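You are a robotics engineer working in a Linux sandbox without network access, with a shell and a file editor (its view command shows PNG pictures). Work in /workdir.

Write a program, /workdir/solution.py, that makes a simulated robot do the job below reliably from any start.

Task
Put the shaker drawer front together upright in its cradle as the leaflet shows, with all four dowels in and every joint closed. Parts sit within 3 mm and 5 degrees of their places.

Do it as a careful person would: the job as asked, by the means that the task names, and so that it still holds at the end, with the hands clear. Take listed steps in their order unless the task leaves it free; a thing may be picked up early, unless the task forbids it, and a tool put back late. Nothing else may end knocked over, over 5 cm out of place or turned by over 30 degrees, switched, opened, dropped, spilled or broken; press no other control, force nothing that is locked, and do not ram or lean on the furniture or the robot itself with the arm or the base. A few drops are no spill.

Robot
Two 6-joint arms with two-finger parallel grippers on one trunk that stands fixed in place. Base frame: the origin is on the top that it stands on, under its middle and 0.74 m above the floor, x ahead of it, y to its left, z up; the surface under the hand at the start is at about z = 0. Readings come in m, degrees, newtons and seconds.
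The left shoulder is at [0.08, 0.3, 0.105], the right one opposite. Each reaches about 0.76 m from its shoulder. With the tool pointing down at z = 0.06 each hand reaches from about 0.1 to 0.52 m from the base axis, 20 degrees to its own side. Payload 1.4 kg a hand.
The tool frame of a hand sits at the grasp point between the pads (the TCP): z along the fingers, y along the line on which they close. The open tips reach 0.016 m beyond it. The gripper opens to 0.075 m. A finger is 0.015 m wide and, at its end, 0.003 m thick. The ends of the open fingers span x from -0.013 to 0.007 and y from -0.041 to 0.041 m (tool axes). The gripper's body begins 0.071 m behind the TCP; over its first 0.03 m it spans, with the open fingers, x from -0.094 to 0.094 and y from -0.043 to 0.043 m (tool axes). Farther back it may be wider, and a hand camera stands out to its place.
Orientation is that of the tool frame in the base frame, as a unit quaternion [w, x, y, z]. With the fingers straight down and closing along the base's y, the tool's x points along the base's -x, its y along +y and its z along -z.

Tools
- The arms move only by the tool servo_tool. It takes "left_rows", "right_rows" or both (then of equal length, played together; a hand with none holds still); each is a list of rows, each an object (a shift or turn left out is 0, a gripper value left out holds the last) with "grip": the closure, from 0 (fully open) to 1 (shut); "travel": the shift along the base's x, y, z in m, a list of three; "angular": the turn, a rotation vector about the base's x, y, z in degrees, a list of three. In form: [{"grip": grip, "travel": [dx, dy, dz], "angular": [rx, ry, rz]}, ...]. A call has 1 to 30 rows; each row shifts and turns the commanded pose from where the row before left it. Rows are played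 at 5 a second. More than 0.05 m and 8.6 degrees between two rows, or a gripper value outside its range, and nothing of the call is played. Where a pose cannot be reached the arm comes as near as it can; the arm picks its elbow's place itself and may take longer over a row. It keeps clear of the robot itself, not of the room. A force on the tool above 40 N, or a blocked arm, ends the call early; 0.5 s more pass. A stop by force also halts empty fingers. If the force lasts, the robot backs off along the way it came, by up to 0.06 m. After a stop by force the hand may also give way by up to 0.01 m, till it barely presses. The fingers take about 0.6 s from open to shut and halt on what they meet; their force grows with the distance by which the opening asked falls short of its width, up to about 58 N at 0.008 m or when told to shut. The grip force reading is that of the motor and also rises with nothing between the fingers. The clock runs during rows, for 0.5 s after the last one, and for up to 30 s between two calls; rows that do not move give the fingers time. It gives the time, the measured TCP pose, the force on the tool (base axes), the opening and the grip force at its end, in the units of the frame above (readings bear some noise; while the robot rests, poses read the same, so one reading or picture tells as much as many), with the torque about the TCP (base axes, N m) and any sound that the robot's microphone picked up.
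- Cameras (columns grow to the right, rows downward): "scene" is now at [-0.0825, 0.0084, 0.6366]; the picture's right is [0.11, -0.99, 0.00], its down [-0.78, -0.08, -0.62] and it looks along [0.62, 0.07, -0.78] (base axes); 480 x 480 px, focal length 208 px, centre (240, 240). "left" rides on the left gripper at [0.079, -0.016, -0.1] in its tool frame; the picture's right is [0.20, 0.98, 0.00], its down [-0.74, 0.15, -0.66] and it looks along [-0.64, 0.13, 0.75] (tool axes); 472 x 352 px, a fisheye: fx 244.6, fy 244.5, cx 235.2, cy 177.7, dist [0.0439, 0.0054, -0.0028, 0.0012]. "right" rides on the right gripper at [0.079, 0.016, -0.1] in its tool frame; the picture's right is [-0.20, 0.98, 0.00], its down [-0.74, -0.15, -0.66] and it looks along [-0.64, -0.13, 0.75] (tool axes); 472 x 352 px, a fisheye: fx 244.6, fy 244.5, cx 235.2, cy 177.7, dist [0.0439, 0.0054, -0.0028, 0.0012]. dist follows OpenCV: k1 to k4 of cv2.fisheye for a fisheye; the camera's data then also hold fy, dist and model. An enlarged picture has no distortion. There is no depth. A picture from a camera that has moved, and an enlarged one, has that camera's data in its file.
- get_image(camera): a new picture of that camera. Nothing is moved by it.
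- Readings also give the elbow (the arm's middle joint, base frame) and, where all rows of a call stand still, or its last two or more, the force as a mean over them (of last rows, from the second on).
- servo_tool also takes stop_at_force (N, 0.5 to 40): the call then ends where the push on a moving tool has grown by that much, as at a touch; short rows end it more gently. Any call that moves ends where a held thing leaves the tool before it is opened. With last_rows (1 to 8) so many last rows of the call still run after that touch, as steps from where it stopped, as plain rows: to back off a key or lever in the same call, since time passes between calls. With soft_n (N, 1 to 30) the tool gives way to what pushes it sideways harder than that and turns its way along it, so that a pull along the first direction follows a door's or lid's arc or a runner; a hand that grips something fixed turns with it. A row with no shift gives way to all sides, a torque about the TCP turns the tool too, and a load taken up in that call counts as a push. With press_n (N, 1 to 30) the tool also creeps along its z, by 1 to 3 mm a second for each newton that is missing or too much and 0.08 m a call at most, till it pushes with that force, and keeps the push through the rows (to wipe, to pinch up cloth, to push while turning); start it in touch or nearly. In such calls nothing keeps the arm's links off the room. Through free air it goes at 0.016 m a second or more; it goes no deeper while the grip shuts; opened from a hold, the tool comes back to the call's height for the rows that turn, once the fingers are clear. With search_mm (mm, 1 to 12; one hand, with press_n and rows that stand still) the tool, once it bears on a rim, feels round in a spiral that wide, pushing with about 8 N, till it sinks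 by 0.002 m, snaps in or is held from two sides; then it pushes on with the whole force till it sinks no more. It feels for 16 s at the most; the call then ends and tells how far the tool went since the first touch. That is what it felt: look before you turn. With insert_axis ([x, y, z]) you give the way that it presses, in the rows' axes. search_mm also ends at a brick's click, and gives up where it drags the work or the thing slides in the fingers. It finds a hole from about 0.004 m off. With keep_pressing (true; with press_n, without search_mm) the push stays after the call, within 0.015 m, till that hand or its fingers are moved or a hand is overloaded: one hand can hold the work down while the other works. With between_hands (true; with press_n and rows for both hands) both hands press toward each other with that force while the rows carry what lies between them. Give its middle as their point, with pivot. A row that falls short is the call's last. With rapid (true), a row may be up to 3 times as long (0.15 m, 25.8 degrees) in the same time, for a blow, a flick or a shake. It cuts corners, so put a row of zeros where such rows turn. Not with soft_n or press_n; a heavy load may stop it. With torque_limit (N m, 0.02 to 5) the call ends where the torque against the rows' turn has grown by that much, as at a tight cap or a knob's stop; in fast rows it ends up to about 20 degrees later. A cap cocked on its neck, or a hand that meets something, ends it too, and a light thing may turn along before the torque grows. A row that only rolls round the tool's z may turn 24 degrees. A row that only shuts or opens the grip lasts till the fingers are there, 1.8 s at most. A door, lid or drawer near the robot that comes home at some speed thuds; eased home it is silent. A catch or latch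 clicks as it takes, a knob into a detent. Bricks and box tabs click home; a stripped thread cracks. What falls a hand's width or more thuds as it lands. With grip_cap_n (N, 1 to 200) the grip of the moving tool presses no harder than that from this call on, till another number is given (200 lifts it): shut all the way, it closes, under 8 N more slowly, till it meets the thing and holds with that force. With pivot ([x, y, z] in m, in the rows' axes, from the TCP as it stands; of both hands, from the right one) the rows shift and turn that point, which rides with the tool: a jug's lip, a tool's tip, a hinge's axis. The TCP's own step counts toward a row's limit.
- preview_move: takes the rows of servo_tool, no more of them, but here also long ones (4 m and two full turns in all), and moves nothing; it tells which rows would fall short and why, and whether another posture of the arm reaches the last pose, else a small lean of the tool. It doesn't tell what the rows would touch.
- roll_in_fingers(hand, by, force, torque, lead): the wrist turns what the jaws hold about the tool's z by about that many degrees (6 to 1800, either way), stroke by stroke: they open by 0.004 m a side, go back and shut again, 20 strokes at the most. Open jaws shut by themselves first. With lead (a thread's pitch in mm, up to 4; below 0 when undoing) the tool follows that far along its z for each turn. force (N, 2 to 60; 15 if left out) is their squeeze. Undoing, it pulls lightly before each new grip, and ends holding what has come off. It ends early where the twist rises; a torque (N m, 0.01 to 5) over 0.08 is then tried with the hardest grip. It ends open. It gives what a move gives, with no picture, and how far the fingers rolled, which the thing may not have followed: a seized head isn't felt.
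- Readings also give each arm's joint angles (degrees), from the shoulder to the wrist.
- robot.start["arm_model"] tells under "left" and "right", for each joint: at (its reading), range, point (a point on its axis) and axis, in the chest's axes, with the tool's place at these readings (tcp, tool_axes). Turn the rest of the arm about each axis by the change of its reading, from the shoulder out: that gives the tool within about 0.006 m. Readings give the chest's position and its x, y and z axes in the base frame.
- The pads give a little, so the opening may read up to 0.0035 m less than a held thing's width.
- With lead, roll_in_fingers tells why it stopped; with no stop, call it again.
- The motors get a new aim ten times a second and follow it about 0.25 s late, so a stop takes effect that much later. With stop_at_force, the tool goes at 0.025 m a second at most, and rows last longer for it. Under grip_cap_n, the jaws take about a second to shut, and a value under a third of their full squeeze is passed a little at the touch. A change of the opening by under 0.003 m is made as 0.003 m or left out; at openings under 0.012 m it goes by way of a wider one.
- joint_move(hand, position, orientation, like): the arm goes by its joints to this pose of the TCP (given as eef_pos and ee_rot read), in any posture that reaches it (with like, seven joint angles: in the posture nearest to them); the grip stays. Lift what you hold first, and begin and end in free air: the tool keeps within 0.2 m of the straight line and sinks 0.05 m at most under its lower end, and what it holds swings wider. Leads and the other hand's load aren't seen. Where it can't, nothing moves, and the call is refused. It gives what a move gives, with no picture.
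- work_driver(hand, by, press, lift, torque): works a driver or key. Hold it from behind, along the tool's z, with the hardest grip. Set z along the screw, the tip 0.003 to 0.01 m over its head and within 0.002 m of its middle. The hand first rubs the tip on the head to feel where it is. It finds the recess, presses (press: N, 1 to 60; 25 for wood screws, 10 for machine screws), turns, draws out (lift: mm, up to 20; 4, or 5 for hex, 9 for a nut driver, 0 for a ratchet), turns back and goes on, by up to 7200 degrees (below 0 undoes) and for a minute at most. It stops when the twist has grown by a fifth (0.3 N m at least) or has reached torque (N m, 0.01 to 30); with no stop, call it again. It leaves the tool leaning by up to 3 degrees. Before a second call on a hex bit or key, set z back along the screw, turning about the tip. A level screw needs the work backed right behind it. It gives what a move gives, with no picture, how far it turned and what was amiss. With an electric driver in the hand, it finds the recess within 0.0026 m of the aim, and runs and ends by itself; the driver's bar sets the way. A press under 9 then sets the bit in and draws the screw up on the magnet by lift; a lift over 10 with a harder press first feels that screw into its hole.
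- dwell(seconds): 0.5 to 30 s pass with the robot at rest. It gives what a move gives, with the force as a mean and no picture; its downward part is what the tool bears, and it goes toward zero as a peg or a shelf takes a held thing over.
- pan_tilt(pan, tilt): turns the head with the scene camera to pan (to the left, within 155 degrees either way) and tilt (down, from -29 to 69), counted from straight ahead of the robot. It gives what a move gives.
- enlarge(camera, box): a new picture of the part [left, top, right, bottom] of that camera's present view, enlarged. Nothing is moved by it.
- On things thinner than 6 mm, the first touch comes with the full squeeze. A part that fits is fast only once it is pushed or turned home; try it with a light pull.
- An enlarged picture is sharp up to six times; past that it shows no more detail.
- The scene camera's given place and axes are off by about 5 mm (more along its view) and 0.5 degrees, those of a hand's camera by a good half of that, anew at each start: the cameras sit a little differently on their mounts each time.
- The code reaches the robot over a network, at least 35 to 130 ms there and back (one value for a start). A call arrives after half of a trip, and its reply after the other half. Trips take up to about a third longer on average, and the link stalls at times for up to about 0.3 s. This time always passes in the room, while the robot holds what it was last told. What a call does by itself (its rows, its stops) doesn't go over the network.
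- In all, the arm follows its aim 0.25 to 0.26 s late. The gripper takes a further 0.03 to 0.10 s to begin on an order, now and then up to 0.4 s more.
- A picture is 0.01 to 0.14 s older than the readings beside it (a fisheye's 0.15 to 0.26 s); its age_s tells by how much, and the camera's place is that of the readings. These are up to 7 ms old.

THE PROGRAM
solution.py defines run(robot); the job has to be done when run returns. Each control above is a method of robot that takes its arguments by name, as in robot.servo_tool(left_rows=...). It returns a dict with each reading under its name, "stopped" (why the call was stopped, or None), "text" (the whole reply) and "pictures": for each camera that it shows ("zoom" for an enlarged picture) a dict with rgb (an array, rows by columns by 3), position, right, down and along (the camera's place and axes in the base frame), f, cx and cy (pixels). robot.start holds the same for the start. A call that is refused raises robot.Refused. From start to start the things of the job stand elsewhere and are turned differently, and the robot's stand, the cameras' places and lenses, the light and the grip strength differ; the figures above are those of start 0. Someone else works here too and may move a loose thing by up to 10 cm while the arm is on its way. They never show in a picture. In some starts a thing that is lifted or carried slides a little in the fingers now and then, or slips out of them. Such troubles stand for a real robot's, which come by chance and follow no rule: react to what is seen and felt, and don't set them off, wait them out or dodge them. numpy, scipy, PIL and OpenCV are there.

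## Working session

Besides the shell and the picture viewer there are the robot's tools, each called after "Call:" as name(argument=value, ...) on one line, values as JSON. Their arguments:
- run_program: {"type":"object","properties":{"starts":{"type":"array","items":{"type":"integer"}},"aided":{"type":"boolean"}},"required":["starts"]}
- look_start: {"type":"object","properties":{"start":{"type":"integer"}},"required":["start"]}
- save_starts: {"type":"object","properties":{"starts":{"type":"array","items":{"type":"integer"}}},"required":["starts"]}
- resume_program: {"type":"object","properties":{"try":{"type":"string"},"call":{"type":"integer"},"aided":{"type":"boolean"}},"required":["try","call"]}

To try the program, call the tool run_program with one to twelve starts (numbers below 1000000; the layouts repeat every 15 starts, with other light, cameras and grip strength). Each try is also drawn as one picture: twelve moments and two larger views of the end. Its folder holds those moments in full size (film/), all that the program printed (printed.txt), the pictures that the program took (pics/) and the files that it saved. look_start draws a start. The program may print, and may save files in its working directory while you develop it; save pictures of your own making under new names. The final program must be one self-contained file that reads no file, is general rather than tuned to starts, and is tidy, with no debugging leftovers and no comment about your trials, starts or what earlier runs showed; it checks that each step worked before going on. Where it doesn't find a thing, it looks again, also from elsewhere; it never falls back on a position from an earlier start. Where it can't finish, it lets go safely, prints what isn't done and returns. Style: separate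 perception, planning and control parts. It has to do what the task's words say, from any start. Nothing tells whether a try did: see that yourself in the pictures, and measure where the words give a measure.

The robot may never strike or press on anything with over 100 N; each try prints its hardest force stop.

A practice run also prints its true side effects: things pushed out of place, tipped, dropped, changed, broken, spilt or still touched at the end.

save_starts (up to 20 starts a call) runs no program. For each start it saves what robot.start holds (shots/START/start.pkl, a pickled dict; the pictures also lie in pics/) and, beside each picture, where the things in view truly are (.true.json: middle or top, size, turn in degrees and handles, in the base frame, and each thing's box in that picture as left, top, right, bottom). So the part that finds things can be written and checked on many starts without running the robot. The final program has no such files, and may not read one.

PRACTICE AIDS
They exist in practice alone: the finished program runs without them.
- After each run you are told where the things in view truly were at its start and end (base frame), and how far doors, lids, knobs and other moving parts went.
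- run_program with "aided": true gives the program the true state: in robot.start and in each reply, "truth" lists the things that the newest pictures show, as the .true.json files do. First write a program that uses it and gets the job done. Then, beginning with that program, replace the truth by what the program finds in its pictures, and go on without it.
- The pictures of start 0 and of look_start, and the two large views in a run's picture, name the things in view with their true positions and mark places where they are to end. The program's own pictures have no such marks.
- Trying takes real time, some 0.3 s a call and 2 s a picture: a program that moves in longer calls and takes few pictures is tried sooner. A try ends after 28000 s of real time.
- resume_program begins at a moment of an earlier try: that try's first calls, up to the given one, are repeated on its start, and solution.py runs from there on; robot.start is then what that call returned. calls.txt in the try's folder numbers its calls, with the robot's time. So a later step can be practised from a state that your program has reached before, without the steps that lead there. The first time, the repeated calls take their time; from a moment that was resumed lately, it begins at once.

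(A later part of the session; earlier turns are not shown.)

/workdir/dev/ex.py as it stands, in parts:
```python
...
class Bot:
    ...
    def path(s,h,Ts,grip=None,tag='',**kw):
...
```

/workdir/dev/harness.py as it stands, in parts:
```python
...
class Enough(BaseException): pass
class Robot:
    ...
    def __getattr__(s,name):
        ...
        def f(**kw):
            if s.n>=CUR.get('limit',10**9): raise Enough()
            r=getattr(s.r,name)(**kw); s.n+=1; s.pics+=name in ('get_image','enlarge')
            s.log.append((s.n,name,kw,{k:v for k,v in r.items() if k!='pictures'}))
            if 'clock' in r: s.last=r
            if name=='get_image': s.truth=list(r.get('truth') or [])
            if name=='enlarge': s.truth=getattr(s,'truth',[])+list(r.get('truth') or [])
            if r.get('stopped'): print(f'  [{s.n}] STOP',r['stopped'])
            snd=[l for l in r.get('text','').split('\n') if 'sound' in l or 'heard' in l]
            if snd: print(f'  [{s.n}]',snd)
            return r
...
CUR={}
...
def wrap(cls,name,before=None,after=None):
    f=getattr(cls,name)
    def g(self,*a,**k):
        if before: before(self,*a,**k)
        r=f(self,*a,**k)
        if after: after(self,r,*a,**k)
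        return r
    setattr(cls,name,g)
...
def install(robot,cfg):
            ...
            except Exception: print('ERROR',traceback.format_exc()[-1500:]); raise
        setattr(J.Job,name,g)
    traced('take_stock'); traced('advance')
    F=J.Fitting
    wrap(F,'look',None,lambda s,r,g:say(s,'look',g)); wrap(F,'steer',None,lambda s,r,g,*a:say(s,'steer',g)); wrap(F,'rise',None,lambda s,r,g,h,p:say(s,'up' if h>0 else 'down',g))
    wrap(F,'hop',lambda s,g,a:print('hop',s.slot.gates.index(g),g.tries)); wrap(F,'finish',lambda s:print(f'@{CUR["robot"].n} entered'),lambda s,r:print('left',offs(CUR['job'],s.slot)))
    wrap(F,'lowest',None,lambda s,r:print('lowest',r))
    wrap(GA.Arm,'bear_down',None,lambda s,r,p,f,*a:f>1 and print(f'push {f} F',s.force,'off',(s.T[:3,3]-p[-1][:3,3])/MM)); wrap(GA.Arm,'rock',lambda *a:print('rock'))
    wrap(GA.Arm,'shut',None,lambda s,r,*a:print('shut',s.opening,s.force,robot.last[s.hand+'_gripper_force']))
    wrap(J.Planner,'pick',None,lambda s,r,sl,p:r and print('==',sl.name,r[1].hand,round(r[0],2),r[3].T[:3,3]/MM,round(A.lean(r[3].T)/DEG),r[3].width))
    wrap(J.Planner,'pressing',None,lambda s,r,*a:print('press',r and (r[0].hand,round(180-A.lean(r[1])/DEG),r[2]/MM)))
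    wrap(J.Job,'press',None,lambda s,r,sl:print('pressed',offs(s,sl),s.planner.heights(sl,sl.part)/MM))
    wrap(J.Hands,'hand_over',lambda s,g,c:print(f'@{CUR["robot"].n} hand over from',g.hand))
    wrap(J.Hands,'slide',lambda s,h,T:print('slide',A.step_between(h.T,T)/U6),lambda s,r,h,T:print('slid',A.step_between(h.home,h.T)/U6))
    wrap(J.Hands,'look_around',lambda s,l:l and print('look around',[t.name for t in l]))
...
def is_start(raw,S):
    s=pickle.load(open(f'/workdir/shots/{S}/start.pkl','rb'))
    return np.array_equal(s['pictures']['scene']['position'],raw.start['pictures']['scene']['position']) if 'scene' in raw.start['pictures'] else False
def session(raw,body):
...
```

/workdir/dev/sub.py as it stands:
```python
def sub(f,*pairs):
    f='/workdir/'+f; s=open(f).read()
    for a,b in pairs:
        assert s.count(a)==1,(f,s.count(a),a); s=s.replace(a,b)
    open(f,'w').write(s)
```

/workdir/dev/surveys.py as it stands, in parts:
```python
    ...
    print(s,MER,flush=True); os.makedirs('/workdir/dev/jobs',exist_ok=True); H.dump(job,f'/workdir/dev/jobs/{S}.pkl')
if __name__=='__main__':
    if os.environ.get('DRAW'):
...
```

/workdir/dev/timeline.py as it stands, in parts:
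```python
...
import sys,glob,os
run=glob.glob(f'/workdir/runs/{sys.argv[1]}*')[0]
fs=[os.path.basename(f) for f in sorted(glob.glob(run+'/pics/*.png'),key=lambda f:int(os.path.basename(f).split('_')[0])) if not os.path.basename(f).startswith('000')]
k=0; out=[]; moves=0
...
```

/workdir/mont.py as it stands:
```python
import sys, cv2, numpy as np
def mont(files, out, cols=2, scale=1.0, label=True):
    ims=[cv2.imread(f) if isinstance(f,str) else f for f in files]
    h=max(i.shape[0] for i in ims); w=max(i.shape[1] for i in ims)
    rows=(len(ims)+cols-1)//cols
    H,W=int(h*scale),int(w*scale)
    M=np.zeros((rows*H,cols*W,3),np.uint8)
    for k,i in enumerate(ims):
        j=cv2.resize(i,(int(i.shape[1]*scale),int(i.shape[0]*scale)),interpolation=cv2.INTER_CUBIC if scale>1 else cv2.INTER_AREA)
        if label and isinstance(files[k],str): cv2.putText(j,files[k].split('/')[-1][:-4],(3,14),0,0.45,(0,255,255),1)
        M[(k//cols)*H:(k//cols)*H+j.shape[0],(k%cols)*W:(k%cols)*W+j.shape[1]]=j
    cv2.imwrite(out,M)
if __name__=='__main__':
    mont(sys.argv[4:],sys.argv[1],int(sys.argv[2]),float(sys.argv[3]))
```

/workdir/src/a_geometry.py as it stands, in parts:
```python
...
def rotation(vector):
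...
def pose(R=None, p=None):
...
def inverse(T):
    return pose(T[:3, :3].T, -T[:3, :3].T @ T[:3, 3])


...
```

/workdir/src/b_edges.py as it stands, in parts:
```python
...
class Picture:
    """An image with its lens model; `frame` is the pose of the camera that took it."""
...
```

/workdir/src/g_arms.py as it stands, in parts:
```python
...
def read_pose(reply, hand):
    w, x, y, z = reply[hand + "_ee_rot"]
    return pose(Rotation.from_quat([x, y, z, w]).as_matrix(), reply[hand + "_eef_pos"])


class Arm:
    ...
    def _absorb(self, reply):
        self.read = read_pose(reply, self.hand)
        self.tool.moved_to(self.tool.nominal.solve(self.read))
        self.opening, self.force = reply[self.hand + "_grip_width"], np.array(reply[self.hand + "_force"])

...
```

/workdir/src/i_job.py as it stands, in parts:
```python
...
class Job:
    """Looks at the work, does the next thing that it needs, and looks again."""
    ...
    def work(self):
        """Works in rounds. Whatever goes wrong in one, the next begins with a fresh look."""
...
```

Call:
run_program(starts=[116,117], aided=true)

```text
start 116: the program ran to its end; ended at 563 s after 438 calls; force stops 0; side effects: none; picture: runs/036_start116/film.png
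truly, at the start (base frame, m): grooved rail middle [0.319, 0.348, 0.025], turned -102.0 degrees; grooved rail middle [0.254, -0.225, 0.025], turned -85.0 degrees; middle muntin middle [0.523, 0.456, 0.064], turned -84.0 degrees; end stile middle [0.514, 0.54, 0.064], turned -84.0 degrees; inset panel middle [0.413, -0.307, 0.06], turned -98.0 degrees; wooden dowel middle [0.33, -0.222, 0.025], turned -2.0 degrees; wooden dowel middle [0.328, -0.302, 0.025], turned -2.0 degrees; end stile middle [0.531, 0.371, 0.064], turned 96.0 degrees; inset panel middle [0.496, -0.319, 0.06], turned -98.0 degrees; wooden dowel middle [0.329, -0.262, 0.025], turned -2.0 degrees; wooden dowel middle [0.327, -0.342, 0.025], turned -2.0 degrees; dowel holder middle [0.328, -0.282, 0.01], turned -92.0 degrees; panel holder middle [0.455, -0.313, 0.013], turned -98.0 degrees; stile holder middle [0.523, 0.456, 0.01], turned -84.0 degrees; leaflet middle [0.588, 0.011, 0.133], turned -86.0 degrees
truly, at the end (base frame, m): grooved rail middle [0.38, 0.061, 0.037], turned 90.0 degrees; grooved rail middle [0.254, -0.225, 0.025], turned -85.0 degrees; middle muntin middle [0.47, 0.298, 0.02], turned 126.0 degrees; end stile middle [0.38, 0.226, 0.107], turned -90.0 degrees; inset panel middle [0.413, -0.307, 0.06], turned -98.0 degrees; end stile middle [0.379, -0.104, 0.107], turned 90.0 degrees; inset panel middle [0.496, -0.319, 0.06], turned -98.0 degrees
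.
Setback: there is no part within reach for the muntin.
@384 stock
  [393] fit | lea:0.83/185 cra:0.95/272 rai:1.00/232 rai:0.95/92 sti:0.88/50 pan:0.95/20 dow:0.78/35 sti:0.77/73 sti:0.84/79 pan:0.89/18 pan:0.96/26
stock dowel[-0.3 -0.6 -1.8 -0.3  0.1  0.1] stile[-0.9 -0.   0.2  0.   0.2 -0.4] stile[ 0.6  0.7 -0.1  0.2  0.1 -0.2]
Fitting the muntin.
Setback: there is no part within reach for the muntin.
@393 stock
  [402] fit | lea:0.83/185 cra:0.95/272 rai:1.00/232 rai:0.94/92 sti:0.88/50 pan:0.95/20 dow:0.81/35 sti:0.77/73 sti:0.84/79 pan:0.89/18 pan:0.96/26
stock dowel[-0.3 -0.6 -1.8 -0.3  0.1  0.1] stile[-0.9  0.   0.2  0.   0.2 -0.4] stile[ 0.6  0.7 -0.1  0.2  0.1 -0.2]
Fitting the muntin.
Setback: there is no part within reach for the muntin.
@402 stock
  [411] fit | lea:0.82/185 cra:0.95/272 rai:1.00/233 rai:0.94/92 sti:0.88/50 pan:0.95/20 dow:0.78/35 sti:0.76/73 sti:0.84/79 pan:0.89/18 pan:0.96/26
stock dowel[-0.3 -0.6 -1.8 -0.3  0.1  0.1] stile[-0.9  0.   0.2  0.   0.2 -0.4] stile[ 0.6  0.7 -0.1  0.2  0.1 -0.2]
Fitting the muntin.
Setback: there is no part within reach for the muntin.
@411 stock
  [420] fit | lea:0.84/185 cra:0.95/272 rai:1.00/232 rai:0.94/92 sti:0.88/50 pan:0.95/20 dow:0.81/35 sti:0.74/73 sti:0.84/79 pan:0.89/18 pan:0.96/26
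stock dowel[-0.3 -0.6 -1.8 -0.3  0.1  0.1] stile[-0.9  0.   0.2  0.   0.2 -0.4] stile[ 0.7  0.8 -0.1  0.2  0.1 -0.2]
Fitting the muntin.
Setback: there is no part within reach for the muntin.
@420 stock
  [429] fit | lea:0.82/185 cra:0.94/272 rai:1.00/232 rai:0.94/92 sti:0.88/50 pan:0.95/20 dow:0.78/35 sti:0.76/73 sti:0.84/79 pan:0.89/18 pan:0.96/26
stock dowel[-0.3 -0.6 -1.8 -0.3  0.1  0.1] stile[-0.9  0.   0.2  0.   0.2 -0.4] stile[ 0.7  0.8 -0.1  0.2  0.1 -0.2]
Fitting the muntin.
Setback: there is no part within reach for the muntin.
@429 stock
  [438] fit | lea:0.82/185 cra:0.95/272 rai:1.00/232 rai:0.94/92 sti:0.88/50 pan:0.95/20 dow:0.78/35 sti:0.77/73 sti:0.84/79 pan:0.89/18 pan:0.96/26
stock dowel[-0.3 -0.6 -1.8 -0.3  0.1  0.1] stile[-0.9  0.1  0.2  0.   0.2 -0.4] stile[ 0.7  0.8 -0.1  0.2  0.1 -0.2]
Fitting the muntin.
Setback: there is no part within reach for the muntin.
RESULT ['the muntin is not in', 'the first panel is not in', 'the second panel is not in', 'the first upper dowel is not in', 'the second upper dowel is not in', 'the top rail is not in'] setbacks 14 mendings [0, 0, 0, 0, 0, 0, 0, 0, 0, 0, 0] tries [[1], [1], [1], [1], [1], [0], [0, 0], [0, 0], [0], [0], [0]]
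@438 end
919 s real

start 117: the program ran to its end; ended at 500 s after 300 calls; force stops 0; side effects: none; picture: runs/036_start117/film.png
truly, at the start (base frame, m): grooved rail middle [0.14, 0.248, 0.025], turned -94.0 degrees; grooved rail middle [0.21, -0.263, 0.025], turned -84.0 degrees; middle muntin middle [0.423, 0.476, 0.064], turned -121.0 degrees; end stile middle [0.466, 0.549, 0.064], turned -121.0 degrees; inset panel middle [0.414, -0.257, 0.06], turned -87.0 degrees; wooden dowel middle [0.298, -0.22, 0.025], turned 2.0 degrees; wooden dowel middle [0.301, -0.3, 0.025], turned 2.0 degrees; end stile middle [0.379, 0.403, 0.064], turned 59.0 degrees; inset panel middle [0.496, -0.253, 0.06], turned -87.0 degrees; wooden dowel middle [0.299, -0.26, 0.025], turned 2.0 degrees; wooden dowel middle [0.302, -0.34, 0.025], turned 2.0 degrees; panel holder middle [0.454, -0.255, 0.013], turned -87.0 degrees; dowel holder middle [0.3, -0.28, 0.01], turned -88.0 degrees; stile holder middle [0.423, 0.476, 0.01], turned -121.0 degrees; leaflet middle [0.548, 0.073, 0.133], turned -90.0 degrees
truly, at the end (base frame, m): grooved rail middle [0.38, 0.061, 0.037], turned -90.0 degrees; grooved rail middle [0.21, -0.263, 0.025], turned -84.0 degrees; middle muntin middle [0.423, 0.476, 0.064], turned -121.0 degrees; end stile middle [0.38, 0.226, 0.107], turned -90.0 degrees; inset panel middle [0.414, -0.257, 0.06], turned -87.0 degrees; end stile middle [0.38, -0.104, 0.107], turned 90.0 degrees; inset panel middle [0.496, -0.253, 0.06], turned -87.0 degrees; stile holder middle [0.423, 0.476, 0.01], turned -121.0 degrees; leaflet middle [0.548, 0.073, 0.133], turned -90.0 degrees
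1.  -4.9  0.5 -0.   0.2 -0.3]
  [245] fit tool 1.0mm 0.32° | lea:0.81/15 cra:0.77/34 rai:0.88/16 sti:0.96/22 sti:0.68/27 mun:0.95/39 sti:0.99/91
shut 0.0495 [0.3 0.8 1.4] 55.9
  [255] fit tool 0.6mm 0.17° | lea:0.76/16 cra:0.83/34 rai:0.88/16 sti:0.96/22 sti:0.79/28 mun:0.92/37 sti*:0.91/53 ERR [-0.8  0.1 -0.6]
  moved stile [-0.  -2.4 -5.2 -4.3  0.1  0.2]
  [259] fit tool 1.4mm 0.91° | lea:0.97/67 rai:0.98/43 pan:0.95/19 sti*:0.76/221 pan:0.92/12 pan:0.36/10 cra:0.92/74 dow:0.96/24 dow:0.71/20 ERR [ 0.3  0.1 -0.5]
  [265] fit tool 0.3mm 0.14° | lea:0.79/41 rai:0.98/41 pan:0.96/22 sti*:0.90/228 pan:0.87/22 pan:0.64/10 dow:0.93/43 cra:0.96/73 dow:0.96/25 dow:0.73/10 ERR [ 1.   0.3 -0. ]
look [ 0.7 -0.2 17.3] h [34.4 34.1] lean [0.3 0.3 0.1] F [ 2.4 -4.1  2.7]
hop 0 0
steer [ 0.3  0.1 13. ] h [30.1 29.8] lean [0.3 0.4 0.2] F [ 1.6 -3.6  0.9]
steer [-0.3  0.3 10.2] h [27.4 27. ] lean [0.2 0.6 0.3] F [-0.1 -3.4  1.4]
steer [ 0.1 -0.5  4. ] h [21.1 20.9] lean [0.3 0.4 0.1] F [ 0.8 -4.4  0.6]
steer [ 0.1 -0.5  4. ] h [21.1 20.9] lean [0.3 0.4 0.1] F [ 0.8 -4.4  0.6]
  [271] fit tool 0.2mm 0.05° | lea:0.96/24 cra:0.97/70 rai:0.98/87 pan:0.96/23 sti*:0.84/199 pan:0.94/16 pan:0.50/11 dow:0.85/19 dow:0.96/26 dow:0.73/10 ERR [ 0.7  0.5 -0.1]
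look [ 0.  -0.6  4.2] h [21.4 21.1] lean [0.5 0.3 0.2] F [ 0.8 -4.4  0.6]
down [ 0.1 -0.5 -2.3] h [14.9 14.6] lean [0.5 0.5 0.3] F [ 1.4 -3.5  1.1]
down [ 0.7 -1.  -6.5] h [10.8 10.5] lean [0.5 0.4 0.3] F [ 1.5 -3.5  0.4]
@273 entered
push 3 F [ 0.1 -0.1  0.7] off [-1.1 -0.4  0.8]
  [277] fit tool 2.0mm 0.25° | lea:0.94/15 cra:0.90/82 rai:0.99/68 pan:0.96/27 sti*:0.86/117 pan:0.67/11 pan:0.54/12 dow:0.97/37 ERR [ 0.6  0.7 -0.1]
look [ -0.2   0.4 -16.9] h [0.3 0.1] lean [ 0.2  0.2 -0.2] F [ 0.1 -0.1  0.7]
  [283] fit tool 0.4mm 0.08° | lea:0.76/41 rai:0.98/58 pan:0.96/23 sti:0.99/143 pan:0.82/21 pan:0.58/11 cra:0.96/73 dow:0.97/37
left [ 0.6 -0.2  0.2  0.   0.  -0.1]
@283 stock
  [293] fit | lea:0.98/166 cra:0.94/287 rai:0.97/89 rai:1.00/218 sti:0.90/28 pan:0.97/37 dow:0.98/53 sti:0.93/69 mun:0.92/24 sti:0.97/71 pan:0.85/25 pan:0.82/39
stock dowel[-0.7 -0.1 -1.9  0.7  0.1 -0.5] stile[-0.9 -0.   0.2 -0.4  0.1 -0.4] stile[ 0.7 -0.1  0.2  0.1  0.  -0.3]
Fitting the muntin.
== muntin left 0.18 [ 0.  0. 30.] 160 0.04
  [297] fit tool 3.0mm 0.58° | lea:0.96/24 cra:0.95/21 sti:0.99/81 sti:0.91/21 mun:0.98/87
  [300] fit tool 1.4mm 0.22° | lea:0.90/20 cra:0.88/24 sti:0.96/78 sti:0.90/9 mun:0.97/178
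call limit
@300 end
745 s real
```

```bash
cd /workdir; grep -n -v "^steer\|^  \[.*fit |" runs/036_start117/printed.txt | sed -n 28,90p | cut -c1-260; echo ......; grep -n "Setback\|moved\|\[.*thud\|search\|look around\|sound\|heard" runs/036_start116/printed.txt | head -30 | cut -c1-250
```

```text
33:  [62] fit tool 1.7mm 0.21° | lea:0.97/121 cra:0.90/468 rai:0.98/332 sti:0.87/29 sti:0.70/19 mun:0.73/25 sti:0.95/21 rai:0.97/34 pan:0.97/28 dow:0.98/40 pan:0.92/11 dow:0.70/19 dow:0.89/17
34:left [-0.5  0.1  0.1 -0.2  0.  -0. ]
35:@62 stock
37:stock  rail[-0.5  0.1  0.2 -0.2  0.  -0. ]
38:Fitting the first lower dowel.
39:== first lower dowel left 1.55 [ 0.   0.  15.5] 145 0.0095
40:  [76] fit tool 5.7mm 3.44° | cra:0.91/10 rai:0.99/169 rai:0.73/10 pan:0.92/50 dow:0.90/123 pan:0.92/11 dow:0.79/41 dow:0.82/38 dow:0.84/30 dow:0.89/27 fin:0.67/42
41:  [79] fit tool 0.8mm 0.17° | cra:0.91/22 rai:0.99/68 rai:0.93/13 pan:0.95/39 dow:0.97/128 dow:0.84/91 dow:0.89/70 dow:0.96/27
42:shut 0.0078 [ 0.8 -1.4  1.4] 55.7
43:  [88] fit tool 0.4mm 0.07° | cra:0.91/22 rai:0.99/67 rai:0.92/11 pan:0.83/11 dow:0.93/54 pan:0.90/9 dow*:0.96/26 dow:0.81/15 dow:0.83/11 ERR [ 0.7 -0.8 -0.4]
44:  [92] fit tool 4.5mm 1.17° | lea:0.82/82 cra:0.84/163 rai:0.98/181 sti:0.94/17 sti:0.89/27 dow*:0.93/45 ERR [-1.9  0.   0.1]
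45:  [98] fit tool 1.0mm 0.07° | lea:0.90/67 cra:0.90/125 rai:0.98/188 sti:0.95/20 sti:0.92/23 dow*:0.99/103 ERR [-0.9  0.3  0.1]
46:look [-1.4  1.9 10.2] h [29.5 29.5] lean [0.2 0.3 0. ] F [ 0.2 -0.4  0.7]
47:hop 0 0
50:  [104] fit tool 0.4mm 0.12° | lea:0.88/59 cra:0.85/127 rai:0.96/186 sti:0.95/19 sti:0.95/20 dow*:0.91/110 ERR [-1.4  0.7 -0. ]
51:look [0.2 0.3 2. ] h [21.3 21.2] lean [0.3 0.4 0.1] F [ 1.  -0.5  1.2]
52:down [ 0.  -0.1 -3.4] h [15.8 15.8] lean [0.4 0.4 0.1] F [ 1.6 -1.1  1.3]
53:down [ 0.3 -0.4 -4.7] h [14.5 14.5] lean [ 0.4  0.5 -0. ] F [0.6 0.1 1.2]
54:@106 entered
55:push 13 F [ 0.2 -0.3 11.4] off [-0.5  0.6  2.4]
56:  [110] fit tool 3.1mm 0.35° | lea:0.94/46 cra:0.91/140 rai:0.98/187 sti:0.95/18 sti:0.94/15 dow*:0.86/34 ERR [-0.8  0.   0.1]
57:look [ -0.   -0.4 -19.8] h [-0.7 -0.7] lean [-0.5  0.  -0. ] F [ 0.2 -0.3 11.4]
58:  [117] fit tool 1.3mm 0.16° | lea:0.88/56 cra:0.92/131 rai:1.00/200 sti:0.95/18 sti:0.92/25 dow:0.76/78
59:left [-0.7  0.3 -1.3 -1.  -0.3  0.6]
60:@117 stock
62:stock  rail[-0.6  0.1  0.4 -0.2 -0.  -0. ] dowel[-0.7  0.3 -1.3 -0.9 -0.3  0.6]
63:Fitting the second lower dowel.
64:== second lower dowel right 1.12 [ 0.   0.  15.5] 165 0.0095
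65:  moved leaflet [ 1.8 -1.6 -0.9  0.  -0.4  0.6]
66:  [131] fit tool 1.8mm 1.50° | lea:0.62/20 cra:0.85/53 rai:0.96/160 rai:0.90/19 pan:0.99/78 dow:0.92/130 pan:0.80/45 dow:0.83/41 dow:0.72/39 dow:0.74/41
67:  [134] fit tool 1.1mm 0.31° ?rail:0.44 | cra:0.82/16 pan:0.95/41 dow:0.98/164 pan:0.27/10 dow:0.68/21 dow:0.82/21 dow:0.71/72
68:shut 0.0078 [-0.9  0.   0.4] 55.9
69:  [143] fit tool 0.9mm 0.34° ?panel:0.40 | cra:0.82/16 rai:0.99/92 pan:0.91/34 dow:0.92/77 dow:0.73/21 dow:0.65/19 dow*:0.96/22 ERR [ 2.2 -1.1 -1.5]
70:  [147] fit tool 3.4mm 0.35° ?panel:0.47 | lea:0.99/107 cra:0.75/172 rai:0.98/203 pan:0.98/52 dow:0.90/59 pan:0.92/24 dow:0.61/17 dow*:0.96/22 ERR [ 1.4  0.3 -1.2]
71:  [153] fit tool 0.8mm 0.15° ?panel:0.47 | lea:0.75/100 cra:0.79/172 rai:0.96/183 pan:0.96/48 dow:0.95/56 pan:0.93/27 dow*:0.83/80 ERR [ 1.7  0.5 -1.8]
72:look [0.6 0.3 8.9] h [28.5 28.6] lean [-0.5 -0.1  0. ] F [2.1 0.8 0.6]
73:hop 0 0
76:  [157] fit tool 0.6mm 0.07° ?panel:0.47 | lea:0.75/101 cra:0.78/174 rai:0.98/179 pan:0.96/47 dow:0.97/58 pan:0.96/26 dow*:0.88/81 ERR [ 1.4  0.5 -1.3]
77:look [0.6 0.  4.4] h [24.  24.1] lean [-0.5 -0.1 -0. ] F [1.8 0.9 0.1]
78:down [ 0.2  1.1 -4.1] h [15.6 15.6] lean [-0.3 -0.  -0.1] F [1.6 1.9 1.3]
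79:@158 entered
80:push 13 F [ 0.5 -0.3 12.6] off [-0.  -0.2  3.5]
81:  [162] fit tool 2.1mm 0.23° ?panel:0.47 | lea:0.97/37 cra:0.95/164 rai:0.95/174 pan:0.98/47 dow:0.96/56 pan:0.91/22 dow*:0.68/30 ERR [ 1.7 -0.2 -1.5]
82:look [  0.2   1.5 -17.7] h [1.9 1.9] lean [ 0.3  0.3 -0.2] F [ 0.5 -0.3 12.6]
83:push 19 F [ 0.5 -0.1 16.6] off [ 1.   0.5 -1.8]
84:  [166] fit tool 1.3mm 0.19° ?panel:0.47 | cra:0.95/145 rai:0.93/171 pan:0.97/37 dow:0.96/56 pan:0.88/24 dow*:0.70/22 lea:0.97/32 ERR [ 1.6 -0.3 -1.1]
85:look [  0.3   1.3 -22.3] h [-2.8 -2.8] lean [-0.1  0.1 -0.3] F [ 0.5 -0.1 16.6]
86:  [173] fit tool 2.0mm 0.29° ?panel:0.47 | lea:0.71/111 cra:0.75/171 rai:0.97/182 pan:0.93/41 dow:0.97/58 pan:0.93/27 dow:0.80/9 dow:0.83/68
87:left [-0.5  0.3 -2.   0.4 -0.  -0.4]
88:@173 stock
90:stock  rail[-0.5 -0.   0.6 -0.1 -0.  -0. ] dowel[-0.7  0.3 -1.3 -0.8 -0.3  0.6] dowel[-0.5  0.1 -1.9  0.6  0.  -0.4]
91:Fitting the first stile.
92:== first stile left 0.64 [ 0.  0. 30.] 145 0.05
93:  [188] fit tool 4.9mm 0.55° | lea:0.95/19 sti:0.96/56 mun:0.93/53 sti:0.98/49 sti:0.97/35
94:  [191] fit tool 0.7mm 0.31° | lea:0.67/11 sti:0.94/16 sti:0.91/184 mun:0.79/46 sti:0.89/18
95:shut 0.0495 [2.5 2.2 1.7] 56.4
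96:  [198] fit tool 1.0mm 0.22° | lea:0.67/11 sti:0.94/17 sti*:0.97/58 mun:0.79/51 sti:0.89/18 ERR [-2.5  1.1  0.3]
97:  [202] fit tool 1.3mm 0.44° | lea:0.80/122 cra:0.91/103 rai:0.96/93 sti:0.97/37 sti*:0.91/232 sti:0.95/56 dow:0.95/60 ERR [-0.7  0.3 -0.2]
98:  [208] fit tool 0.5mm 0.13° | lea:0.63/96 cra:0.94/103 rai:0.97/142 sti:0.97/31 sti*:0.96/244 sti:0.97/59 dow:0.89/60 ERR [-1.   0.5  0. ]
99:look [-0.2  0.3 16.9] h [34.7 34.7] lean [-0.2  0.  -0.2] F [ 1.4 -0.6  2.3]
100:hop 0 0
105:  [216] fit tool 0.5mm 0.10° | lea:0.87/60 cra:0.94/100 rai:0.96/133 sti:0.97/33 sti*:0.93/211 sti:0.94/53 dow:0.68/18 ERR [-1.1  0.1 -0.4]
106:look [0.3 0.5 2.5] h [20.2 20.3] lean [ 0.3 -0.2  0.2] F [ 0.2 -1.3  0.1]
......
3:  moved rail [-6.1 -3.5  0.  -0.1  0.1  2. ]
4:  moved rail [-1.7 -0.   5.7 -0.   0.  -0. ]
5:  moved rail [-1.1  0.  -5.7 -0.  -0.   0. ]
6:  moved rail [-4.9  0.   2.1  0.  -0.   0. ]
7:  moved rail [-2.7  0.  -5.8 -0.   0.  -0. ]
9:search scene ['leaflet', 'cradle', 'rail', 'rail', 'stile holder', 'panel holder', 'dowel holder'] not found []
14:  moved rail [-4.8 -0.  -6.7  0.   0.  -0.1]
16:  moved rail [ 4.8  0.  12.6 -0.   0.3  0. ]
17:  moved rail [  2.3  -0.  -13.4  -0.   -0.1  -0. ]
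156:Setback: a muntin slipped out of the fingers.
159:  moved muntin [ 0.  -4.5 22.6  1.2 -0.  -0. ]
160:  moved muntin [-10.3  -0.  -12.6  -0.    0.   -0. ]
161:  moved muntin [ 10.3   0.  -11.9   0.    0.1  -0. ]
163:search scene ['muntin'] not found []
166:Setback: there is no part within reach for the muntin.
169:  moved muntin [  0.    3.  -23.6  -1.5   0.    0. ]
170:  moved muntin [0.  1.  0.6 1.9 0.  0. ]
171:  moved muntin [-0.  -1.   0.5 -1.9 -0.   0. ]
172:  moved muntin [11.  -0.  13.1  0.  -1.9  0. ]
173:  moved muntin [-11.    0.   13.1  -0.    1.9   0. ]
175:search scene ['muntin'] not found ['muntin']
178:Setback: there is no part within reach for the muntin.
183:Setback: there is no part within reach for the muntin.
188:Setback: there is no part within reach for the muntin.
193:Setback: there is no part within reach for the muntin.
198:Setback: there is no part within reach for the muntin.
203:Setback: there is no part within reach for the muntin.
208:Setback: there is no part within reach for the muntin.
213:Setback: there is no part within reach for the muntin.
218:Setback: there is no part within reach for the muntin.
```

```bash
cd /workdir && P=runs/034_start117/pics; python mont.py view/a.jpg 4 0.6 $P/176_zoom.png $P/177_zoom.png $P/182_zoom.png $P/183_zoom.png $P/187_zoom.png $P/188_zoom.png $P/192_zoom.png $P/193_zoom.png $P/197_zoom.png $P/198_zoom.png $P/201_zoom.png $P/202_zoom.png; python -c "
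import cv2;print(cv2.imread('$P/176_zoom.png').shape,cv2.imread('$P/177_zoom.png').shape)"
```

```text
(472, 472, 3) (480, 480, 3)[ WARN:0@0.047] global loadsave.cpp:275 findDecoder imread_('runs/034_start117/pics/183_zoom.png'): can't open/read file: check file path/integrity
Traceback (most recent call last):
  File "/workdir/mont.py", line 14, in <module>
    mont(sys.argv[4:],sys.argv[1],int(sys.argv[2]),float(sys.argv[3]))
    ~~~~^^^^^^^^^^^^^^^^^^^^^^^^^^^^^^^^^^^^^^^^^^^^^^^^^^^^^^^^^^^^^^
  File "/workdir/mont.py", line 4, in mont
    h=max(i.shape[0] for i in ims); w=max(i.shape[1] for i in ims)
  File "/workdir/mont.py", line 4, in <genexpr>
    h=max(i.shape[0] for i in ims); w=max(i.shape[1] for i in ims)
          ^^^^^^^
AttributeError: 'NoneType' object has no attribute 'shape'
```

View /workdir/view/a.jpg

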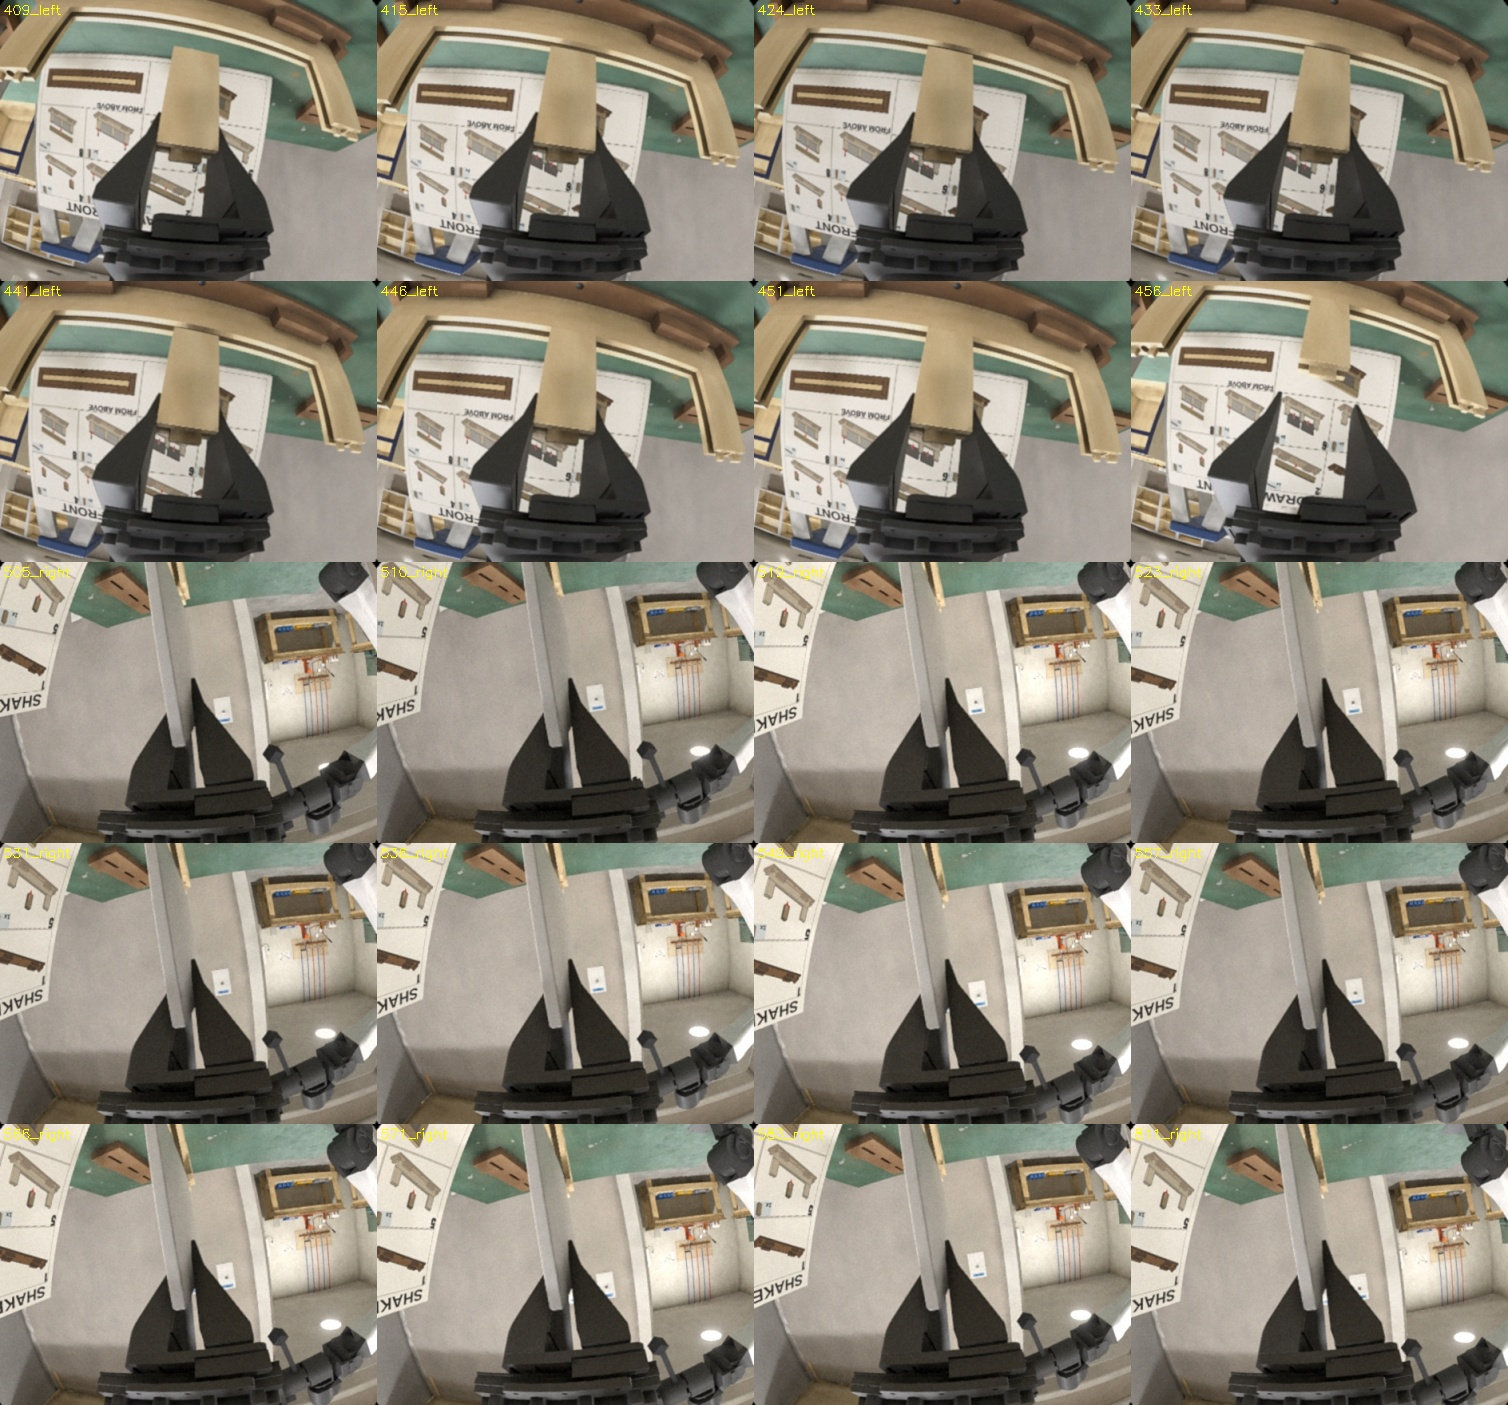

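```bash
cd /workdir && cat > dev/ghost.py <<'E'
"""python dev/ghost.py RUN [LASTPIC]: runs the program against the saved pictures of a run (poses taken from the pictures); output in view/ghost/RUN"""
import harness as H, sys, glob, json, cv2, os, pickle
import i_job as J
from i_job import *
class Ghost:
    Refused=RuntimeError
    def __init__(s,run,last):
        S=run.split('start')[-1]; s.start=pickle.load(open(f'/workdir/shots/{S}/start.pkl','rb')); s.last=last
        fs=sorted(glob.glob(run+'/pics/*.png'),key=lambda f:int(os.path.basename(f).split('_')[0])); s.fs=[f for f in fs if not os.path.basename(f).startswith('000')]
        s.aim={h:read_pose(s.start,h) for h in HANDS}; s.lag={h:np.eye(4) for h in HANDS}; s.w={h:.075 for h in HANDS}; s.expect=0.
        s.mount={h:inverse(s.aim[h])@Picture(s.start['pictures'][h]).given for h in HANDS}
    def reply(s,h):
        T=s.aim[h]@s.lag[h]; x,y,z,w=Rotation.from_matrix(T[:3,:3]).as_quat()
        return {h+'_eef_pos':T[:3,3],h+'_ee_rot':[w,x,y,z],h+'_grip_width':s.w[h],h+'_force':[0,0,0],h+'_gripper_force':0,'stopped':None,'clock':0}
    def servo_tool(s,**kw):
        h=list(kw)[0][:-5]
        for r in kw[h+'_rows']:
            T=s.aim[h]; s.aim[h]=pose(rotation(np.radians(r['angular']))@T[:3,:3],T[:3,3]+r['travel'])
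            if 'grip' in r: s.w[h]=max(.075*(1-r['grip']),s.expect if r['grip']==1 else 0)
        return s.reply(h)
    def load(s,f):
        d=json.load(open(f[:-3]+'json')); d['rgb']=cv2.imread(f)[...,::-1].copy(); return d
    def get_image(s,camera):
        while s.fs and 'zoom' in s.fs[0]: s.fs.pop(0)
        n=int(os.path.basename(s.fs[0]).split('_')[0]) if s.fs else 10**9
        if n>s.last: raise H.Enough()
        if camera not in s.fs[0].split('/')[-1]: print('OUT OF STEP',camera,s.fs[0]); raise H.Enough()
        d=s.load(s.fs.pop(0)); H.CUR['robot'].n=n-1
        if camera!='scene':
            s.lag[camera]=inverse(s.aim[camera])@Picture(d).given@inverse(s.mount[camera])
            next(a for a in H.CUR['job'].arms if a.hand==camera)._absorb(s.reply(camera))
        return {'pictures':{camera:d}}
    def enlarge(s,camera,box):
        for i,f in enumerate(s.fs):
            if 'zoom' not in f: break
            d=json.load(open(f[:-3]+'json'))
            if (np.linalg.norm(np.array(d['position'])-s.start['pictures']['scene']['position'])<.02)==(camera=='scene'):
                s.prev=getattr(s,'prev',{}); s.prev[camera]=s.load(s.fs.pop(i)); return {'pictures':{'zoom':s.prev[camera]}}
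        d=dict(s.prev[camera]); d['cx']+=1e5; return {'pictures':{'zoom':d}}
if __name__=='__main__':
    run=glob.glob(f'/workdir/runs/{sys.argv[1]}*')[0]; g=Ghost(run,int(sys.argv[2]) if len(sys.argv)>2 else 10**6)
    out='/workdir/view/ghost/'+os.path.basename(run); os.makedirs(out,exist_ok=True); os.chdir(out)
    H.wrap(J.Hands,'grip',lambda s,a,p,gr,*r:setattr(g,'expect',gr.width-1.2*MM)); H.wrap(J.Hands,'press',lambda *a:setattr(g,'expect',0.))
    robot=H.Robot(g); job=J.Job(robot); H.CUR['job']=job; H.install(robot,{'verbose':1})
    try: job.work()
    except H.Enough: print('end of pictures')
E
(PYTHONPATH=dev:$PYTHONPATH timeout 560 python dev/ghost.py 034_start117 340 > view/g117.txt 2>&1 &) ; PYTHONPATH=dev:$PYTHONPATH timeout 570 python dev/ghost.py 034_start116 620 > view/g116.txt 2>&1; grep -v "^steer" view/g117.txt | tail -n 70 | cut -c1-230
```

```text
(no output)
```

```bash
cd /workdir && sleep 20; cat view/g117.txt view/g116.txt | tail -n 20 | cut -c1-250; ls view/ghost/*/fits | head; ps aux | grep ghost | head
```

```text
  [62] fit tool 1.3mm 0.30° | lea:0.98/90 cra:0.94/244 rai*:0.99/263 rai:0.91/75 pan:0.94/16 pan:0.71/13 dow:0.69/35 pan:0.87/14 dow:0.67/20
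look [ -0.4  -0.3 -21.   -0.4  -0.4 -22. ] h [0.9 0. ] lean [ 0.   0.2 -0. ] F [0 0 0]
  moved rail [-1.1 -0.6 -5.  -0.3  0.8  0. ]
  [70] fit tool 1.2mm 0.22° | lea:0.85/99 cra:0.94/355 rai:0.95/409 rai:0.94/77 pan:0.93/44 pan:0.71/27 pan:0.88/15 dow:0.67/32 dow:0.67/20
left [-0.2 -0.3  0.5  0.   0.2 -0. ]
@70 stock
  [81] fit | lea:0.69/205 cra:0.95/288 rai:0.99/287 rai:0.93/90 sti:0.92/61 pan:0.96/26 dow:0.79/33 sti:0.90/19 mun:0.90/28 sti:0.96/49 pan:0.89/18 pan:0.96/27 dow:0.73/10 dow:0.70/9
stock  rail[-0.2 -0.4  0.6  0.   0.2  0. ]
Fitting the first lower dowel.
== first lower dowel left 1.9 [ 0.   0.  15.5] 145 0.0095
  [86] fit tool 2.6mm 0.34° | lea:0.56/56 cra:0.59/72 rai:0.96/66 sti:0.74/33 sti:0.92/11 mun:0.84/18 sti:0.91/21
  [87] fit tool 1.3mm 0.23° | lea:0.55/48 cra:0.77/70 rai:0.97/65 sti:0.68/30 sti:0.92/11 mun:0.88/16 sti:0.90/19
shut 0.0083 [0 0 0] 0
  [96] fit tool 0.8mm 0.22° | lea:0.93/28 cra:0.93/68 rai:0.95/64 sti:0.77/29 sti:0.75/11 mun:0.94/16 sti:0.90/19
@96 hand over from left
  [107] fit tool 0.8mm 0.17° | lea:0.93/29 cra:0.83/69 rai:0.95/65 sti:0.77/25 sti:0.85/12 mun:0.88/16 sti:0.95/19
Setback: there is no free way for the right arm.
@110 stock
OUT OF STEP scene /workdir/runs/034_start116/pics/115_right.png
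end of pictures
view/ghost/034_start116/fits:
0012.jpg
0019.jpg
0023.jpg
0034.jpg
0040.jpg
0048.jpg
0055.jpg
0062.jpg
0070.jpg
agent    12301  0.0  0.0   4320  2640 ?        S    03:16   0:00 grep ghost
```

```bash
cd /workdir && PYTHONPATH=dev:$PYTHONPATH python - <<'E'
from sub import sub
sub('dev/ghost.py',("    robot=H.Robot(g);","""    lines=[l.strip() for l in open(run+'/printed.txt') if l.startswith(('Fitting','The '))]
    def advance(job):
        l=lines.pop(0); slot=next(s for s in job.slots if f'he {s.name}' in l)
        (job.fit if l.startswith('Fitting') else job.mend)(slot); return True
    J.Job.advance=advance
    robot=H.Robot(g);"""))
E
export PYTHONPATH=dev:$PYTHONPATH; timeout 560 python -u dev/ghost.py 034_start117 340 > view/g117.txt 2>&1 &
timeout 560 python -u dev/ghost.py 034_start116 620 > view/g116.txt 2>&1; wait; grep -v "^steer" view/g117.txt | tail -n 70 | cut -c1-230; tail -n 5 view/g116.txt
```

```text
@2 stock
  moved rail [ 3.2 -4.6  0.  -0.1  0.   1.5]
  moved rail [-7.5 -0.  -6.5  0.   0.  -0. ]
  moved rail [-3.6 -0.  -7.6 -0.  -0.  -0. ]
  moved rail [ 3.1  0.  -9.2 -0.   0.  -0. ]
  [12] fit | lea:0.80/81 cra:0.98/162 rai:0.99/211 rai:0.97/151 sti:0.97/60 pan:0.97/68 dow:0.95/100 sti:0.82/16 mun:0.88/16 sti:0.97/36 pan:0.96/27 pan:0.82/21 dow:0.68/18 dow:0.65/16 dow:0.69/15 dow:0.85/12
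search scene ['leaflet', 'cradle', 'rail', 'rail', 'stile holder', 'panel holder', 'dowel holder'] not found []
stock 
Fitting the bottom rail.
== bottom rail right 2.6 [80. -0.  6.] 150 0.019
  [19] fit tool 14.0mm 2.90° ?stile holder:0.44 ?stile:0.48 | lea:0.83/11 cra:0.91/22 rai:0.98/130 fin:0.77/21 fin:0.45/32
  moved rail [15.9 -0.  13.  -0.  -0.   0. ]
  [23] fit tool 0.7mm 0.08° ?stile holder:0.44 ?stile:0.48 | cra:0.86/28 rai:0.97/202 sti:0.50/9
shut 0.0178 [0 0 0] 0
  moved rail [-0.7 -0.3 -1.6 -0.1 -0.8 -0.3]
  [36] fit tool 0.4mm 0.11° ?stile holder:0.44 ?stile:0.48 | cra:0.85/40 rai*:0.97/30 sti:0.82/10
  [41] fit tool 6.0mm 0.80° ?stile holder:0.44 ?stile:0.48 | cra:0.99/160 rai*:0.89/202 lea:0.96/22
  [50] fit tool 1.9mm 0.29° | cra:0.97/231 rai*:0.96/253 sti:0.82/27 sti:0.92/11 lea:0.93/27 sti:0.95/20 rai:0.97/28 pan:0.96/26 dow:0.98/40 dow:0.70/19 dow:0.83/17
look [ 0.9 -1.3 12.6  0.9  0.6 11.4] h [34.5 33.5] lean [0.6 0.2 0.3] F [0 0 0]
hop 0 0
  [61] fit tool 0.6mm 0.12° | cra:0.93/229 rai*:0.95/260 sti:0.86/28 sti:0.69/15 lea:0.96/26 sti:0.95/20 rai:0.97/28 pan:0.96/26 dow:0.98/40 dow:0.70/19 dow:0.83/17
look [-0.4 -0.2  4.2 -0.4  0.9  2.2] h [26.1 24.3] lean [-0.   0.3  0.2] F [0 0 0]
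down [-0.5 -0.1 -5.2 -0.5  1.  -7.2] h [16.7 14.9] lean [-0.1  0.3  0.2] F [0 0 0]
@62 entered
push 3 F [0 0 0] off [-4.2 -4.7 -9.7]
  [70] fit tool 1.0mm 0.20° | lea:0.99/134 cra:0.83/328 rai*:0.97/241 sti:0.95/21 sti:0.63/18 sti:0.95/21 rai:0.94/34 pan:0.96/23 dow:0.98/40 dow:0.70/19 dow:0.89/17
look [ -0.3  -0.3 -21.3  -0.3  -0.  -21.9] h [0.7 0.1] lean [-0.5  0.1  0. ] F [0 0 0]
  moved rail [ 0.8 -0.2 -7.8 -0.6 -0.9 -0.1]
  [78] fit tool 2.1mm 0.36° | lea:0.94/124 cra:0.93/456 rai:0.99/333 sti:0.97/28 sti:0.80/19 mun:0.74/34 sti:0.96/25 rai:0.94/34 pan:0.97/28 dow:0.98/40 pan:0.91/10 dow:0.70/19 dow:0.89/17
left [-0.1  0.2  0.1 -0.3  0.   0. ]
@78 stock
  [89] fit | lea:0.79/226 cra:0.90/306 rai:0.97/89 rai:0.99/267 sti:0.95/20 pan:0.98/53 dow:0.98/52 sti:0.94/16 mun:0.88/16 sti:0.95/21 pan:0.96/25 pan:0.79/37
stock  rail[-0.1  0.1  0.2 -0.3  0.   0. ]
Fitting the first lower dowel.
== first lower dowel left 1.57 [ 0.   0.  15.5] 145 0.0095
  [94] fit tool 6.1mm 3.47° | cra:0.91/10 rai:0.99/169 rai:0.75/11 pan:0.94/51 dow:0.90/123 pan:0.92/12 dow:0.80/39 dow:0.85/38 dow:0.81/30 dow:0.86/27 fin:0.68/43
  [97] fit tool 1.2mm 0.07° | cra:0.88/24 rai:0.99/67 rai:0.93/14 pan:0.68/68 dow:0.98/129 dow:0.86/91 dow:0.89/70 dow:0.93/27
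shut 0.0083 [0 0 0] 0
  [106] fit tool 1.0mm 0.18° | cra:0.96/23 rai:0.99/68 pan:0.91/33 dow:0.93/54 dow*:0.89/26 dow:0.75/15 dow:0.83/11
  [110] fit tool 5.3mm 1.32° | lea:0.99/69 cra:0.90/100 rai:0.98/154 sti:0.96/44 sti:0.75/11 mun:0.95/18 sti:0.95/43 dow*:0.98/46
  [117] fit tool 0.7mm 0.15° | lea:0.98/56 cra:0.91/95 rai:0.99/162 sti:0.97/39 sti:0.90/9 mun:0.90/9 sti:0.91/32 dow*:0.99/101
look [-0.9  0.9 11.4] h [30.9 30.9] lean [-0.2 -0.   0.2] F [0 0 0]
hop 0 0
  [123] fit tool 1.0mm 0.17° | lea:0.95/55 cra:0.86/98 rai:0.98/159 sti:0.97/38 sti:0.91/10 mun:0.90/9 sti:0.91/31 dow*:0.96/109
look [-0.8  0.8  3.2] h [22.6 22.6] lean [-0.2 -0.  -0. ] F [0 0 0]
  [128] fit tool 0.5mm 0.11° | lea:0.96/55 cra:0.87/94 rai:0.99/158 sti:0.97/37 sti:0.91/10 mun:0.90/9 sti:0.91/31 dow*:0.92/109
look [0.5 0.3 2.8] h [22.2 22.2] lean [-0.4 -0.1 -0.3] F [0 0 0]
down [ 0.5  0.2 -5. ] h [14.4 14.4] lean [-0.4 -0.1 -0.3] F [0 0 0]
@129 entered
push 13 F [0 0 0] off [-42.2   9.3 -36.5]
  [134] fit tool 3.4mm 0.20° | lea:0.97/38 cra:0.93/101 rai:0.95/147 sti:0.97/30 mun:0.90/9 sti:0.94/31 dow*:0.78/35
look [ -0.5   0.8 -19.5] h [-0.1 -0.1] lean [-0.1 -0.   0.3] F [0 0 0]
  moved dowel [-1.3 -0.4 -3.1 -0.4  1.   0.2]
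  [138] fit tool 6.1mm 1.27° | lea:0.96/27 cra:0.93/100 rai:0.94/149 sti:0.97/29 mun:0.90/9 sti:0.92/24 dow:0.60/108
left [-0.4  0.2 16.7  0.7 -0.2  1. ]
@138 stock
OUT OF STEP scene /workdir/runs/034_start117/pics/144_left.png
end of pictures
search left ['dowel'] not found ['dowel']
  [291] fit tool 1.0mm 0.28° ?stile:0.20 ?dowel:0.24 | lea:0.54/49 rai:0.94/33 sti:0.88/24 mun:0.78/17 sti:0.90/20 dow:0.84/18
search left ['dowel'] not found ['dowel']
OUT OF STEP right /workdir/runs/034_start116/pics/298_left.png
end of pictures
```

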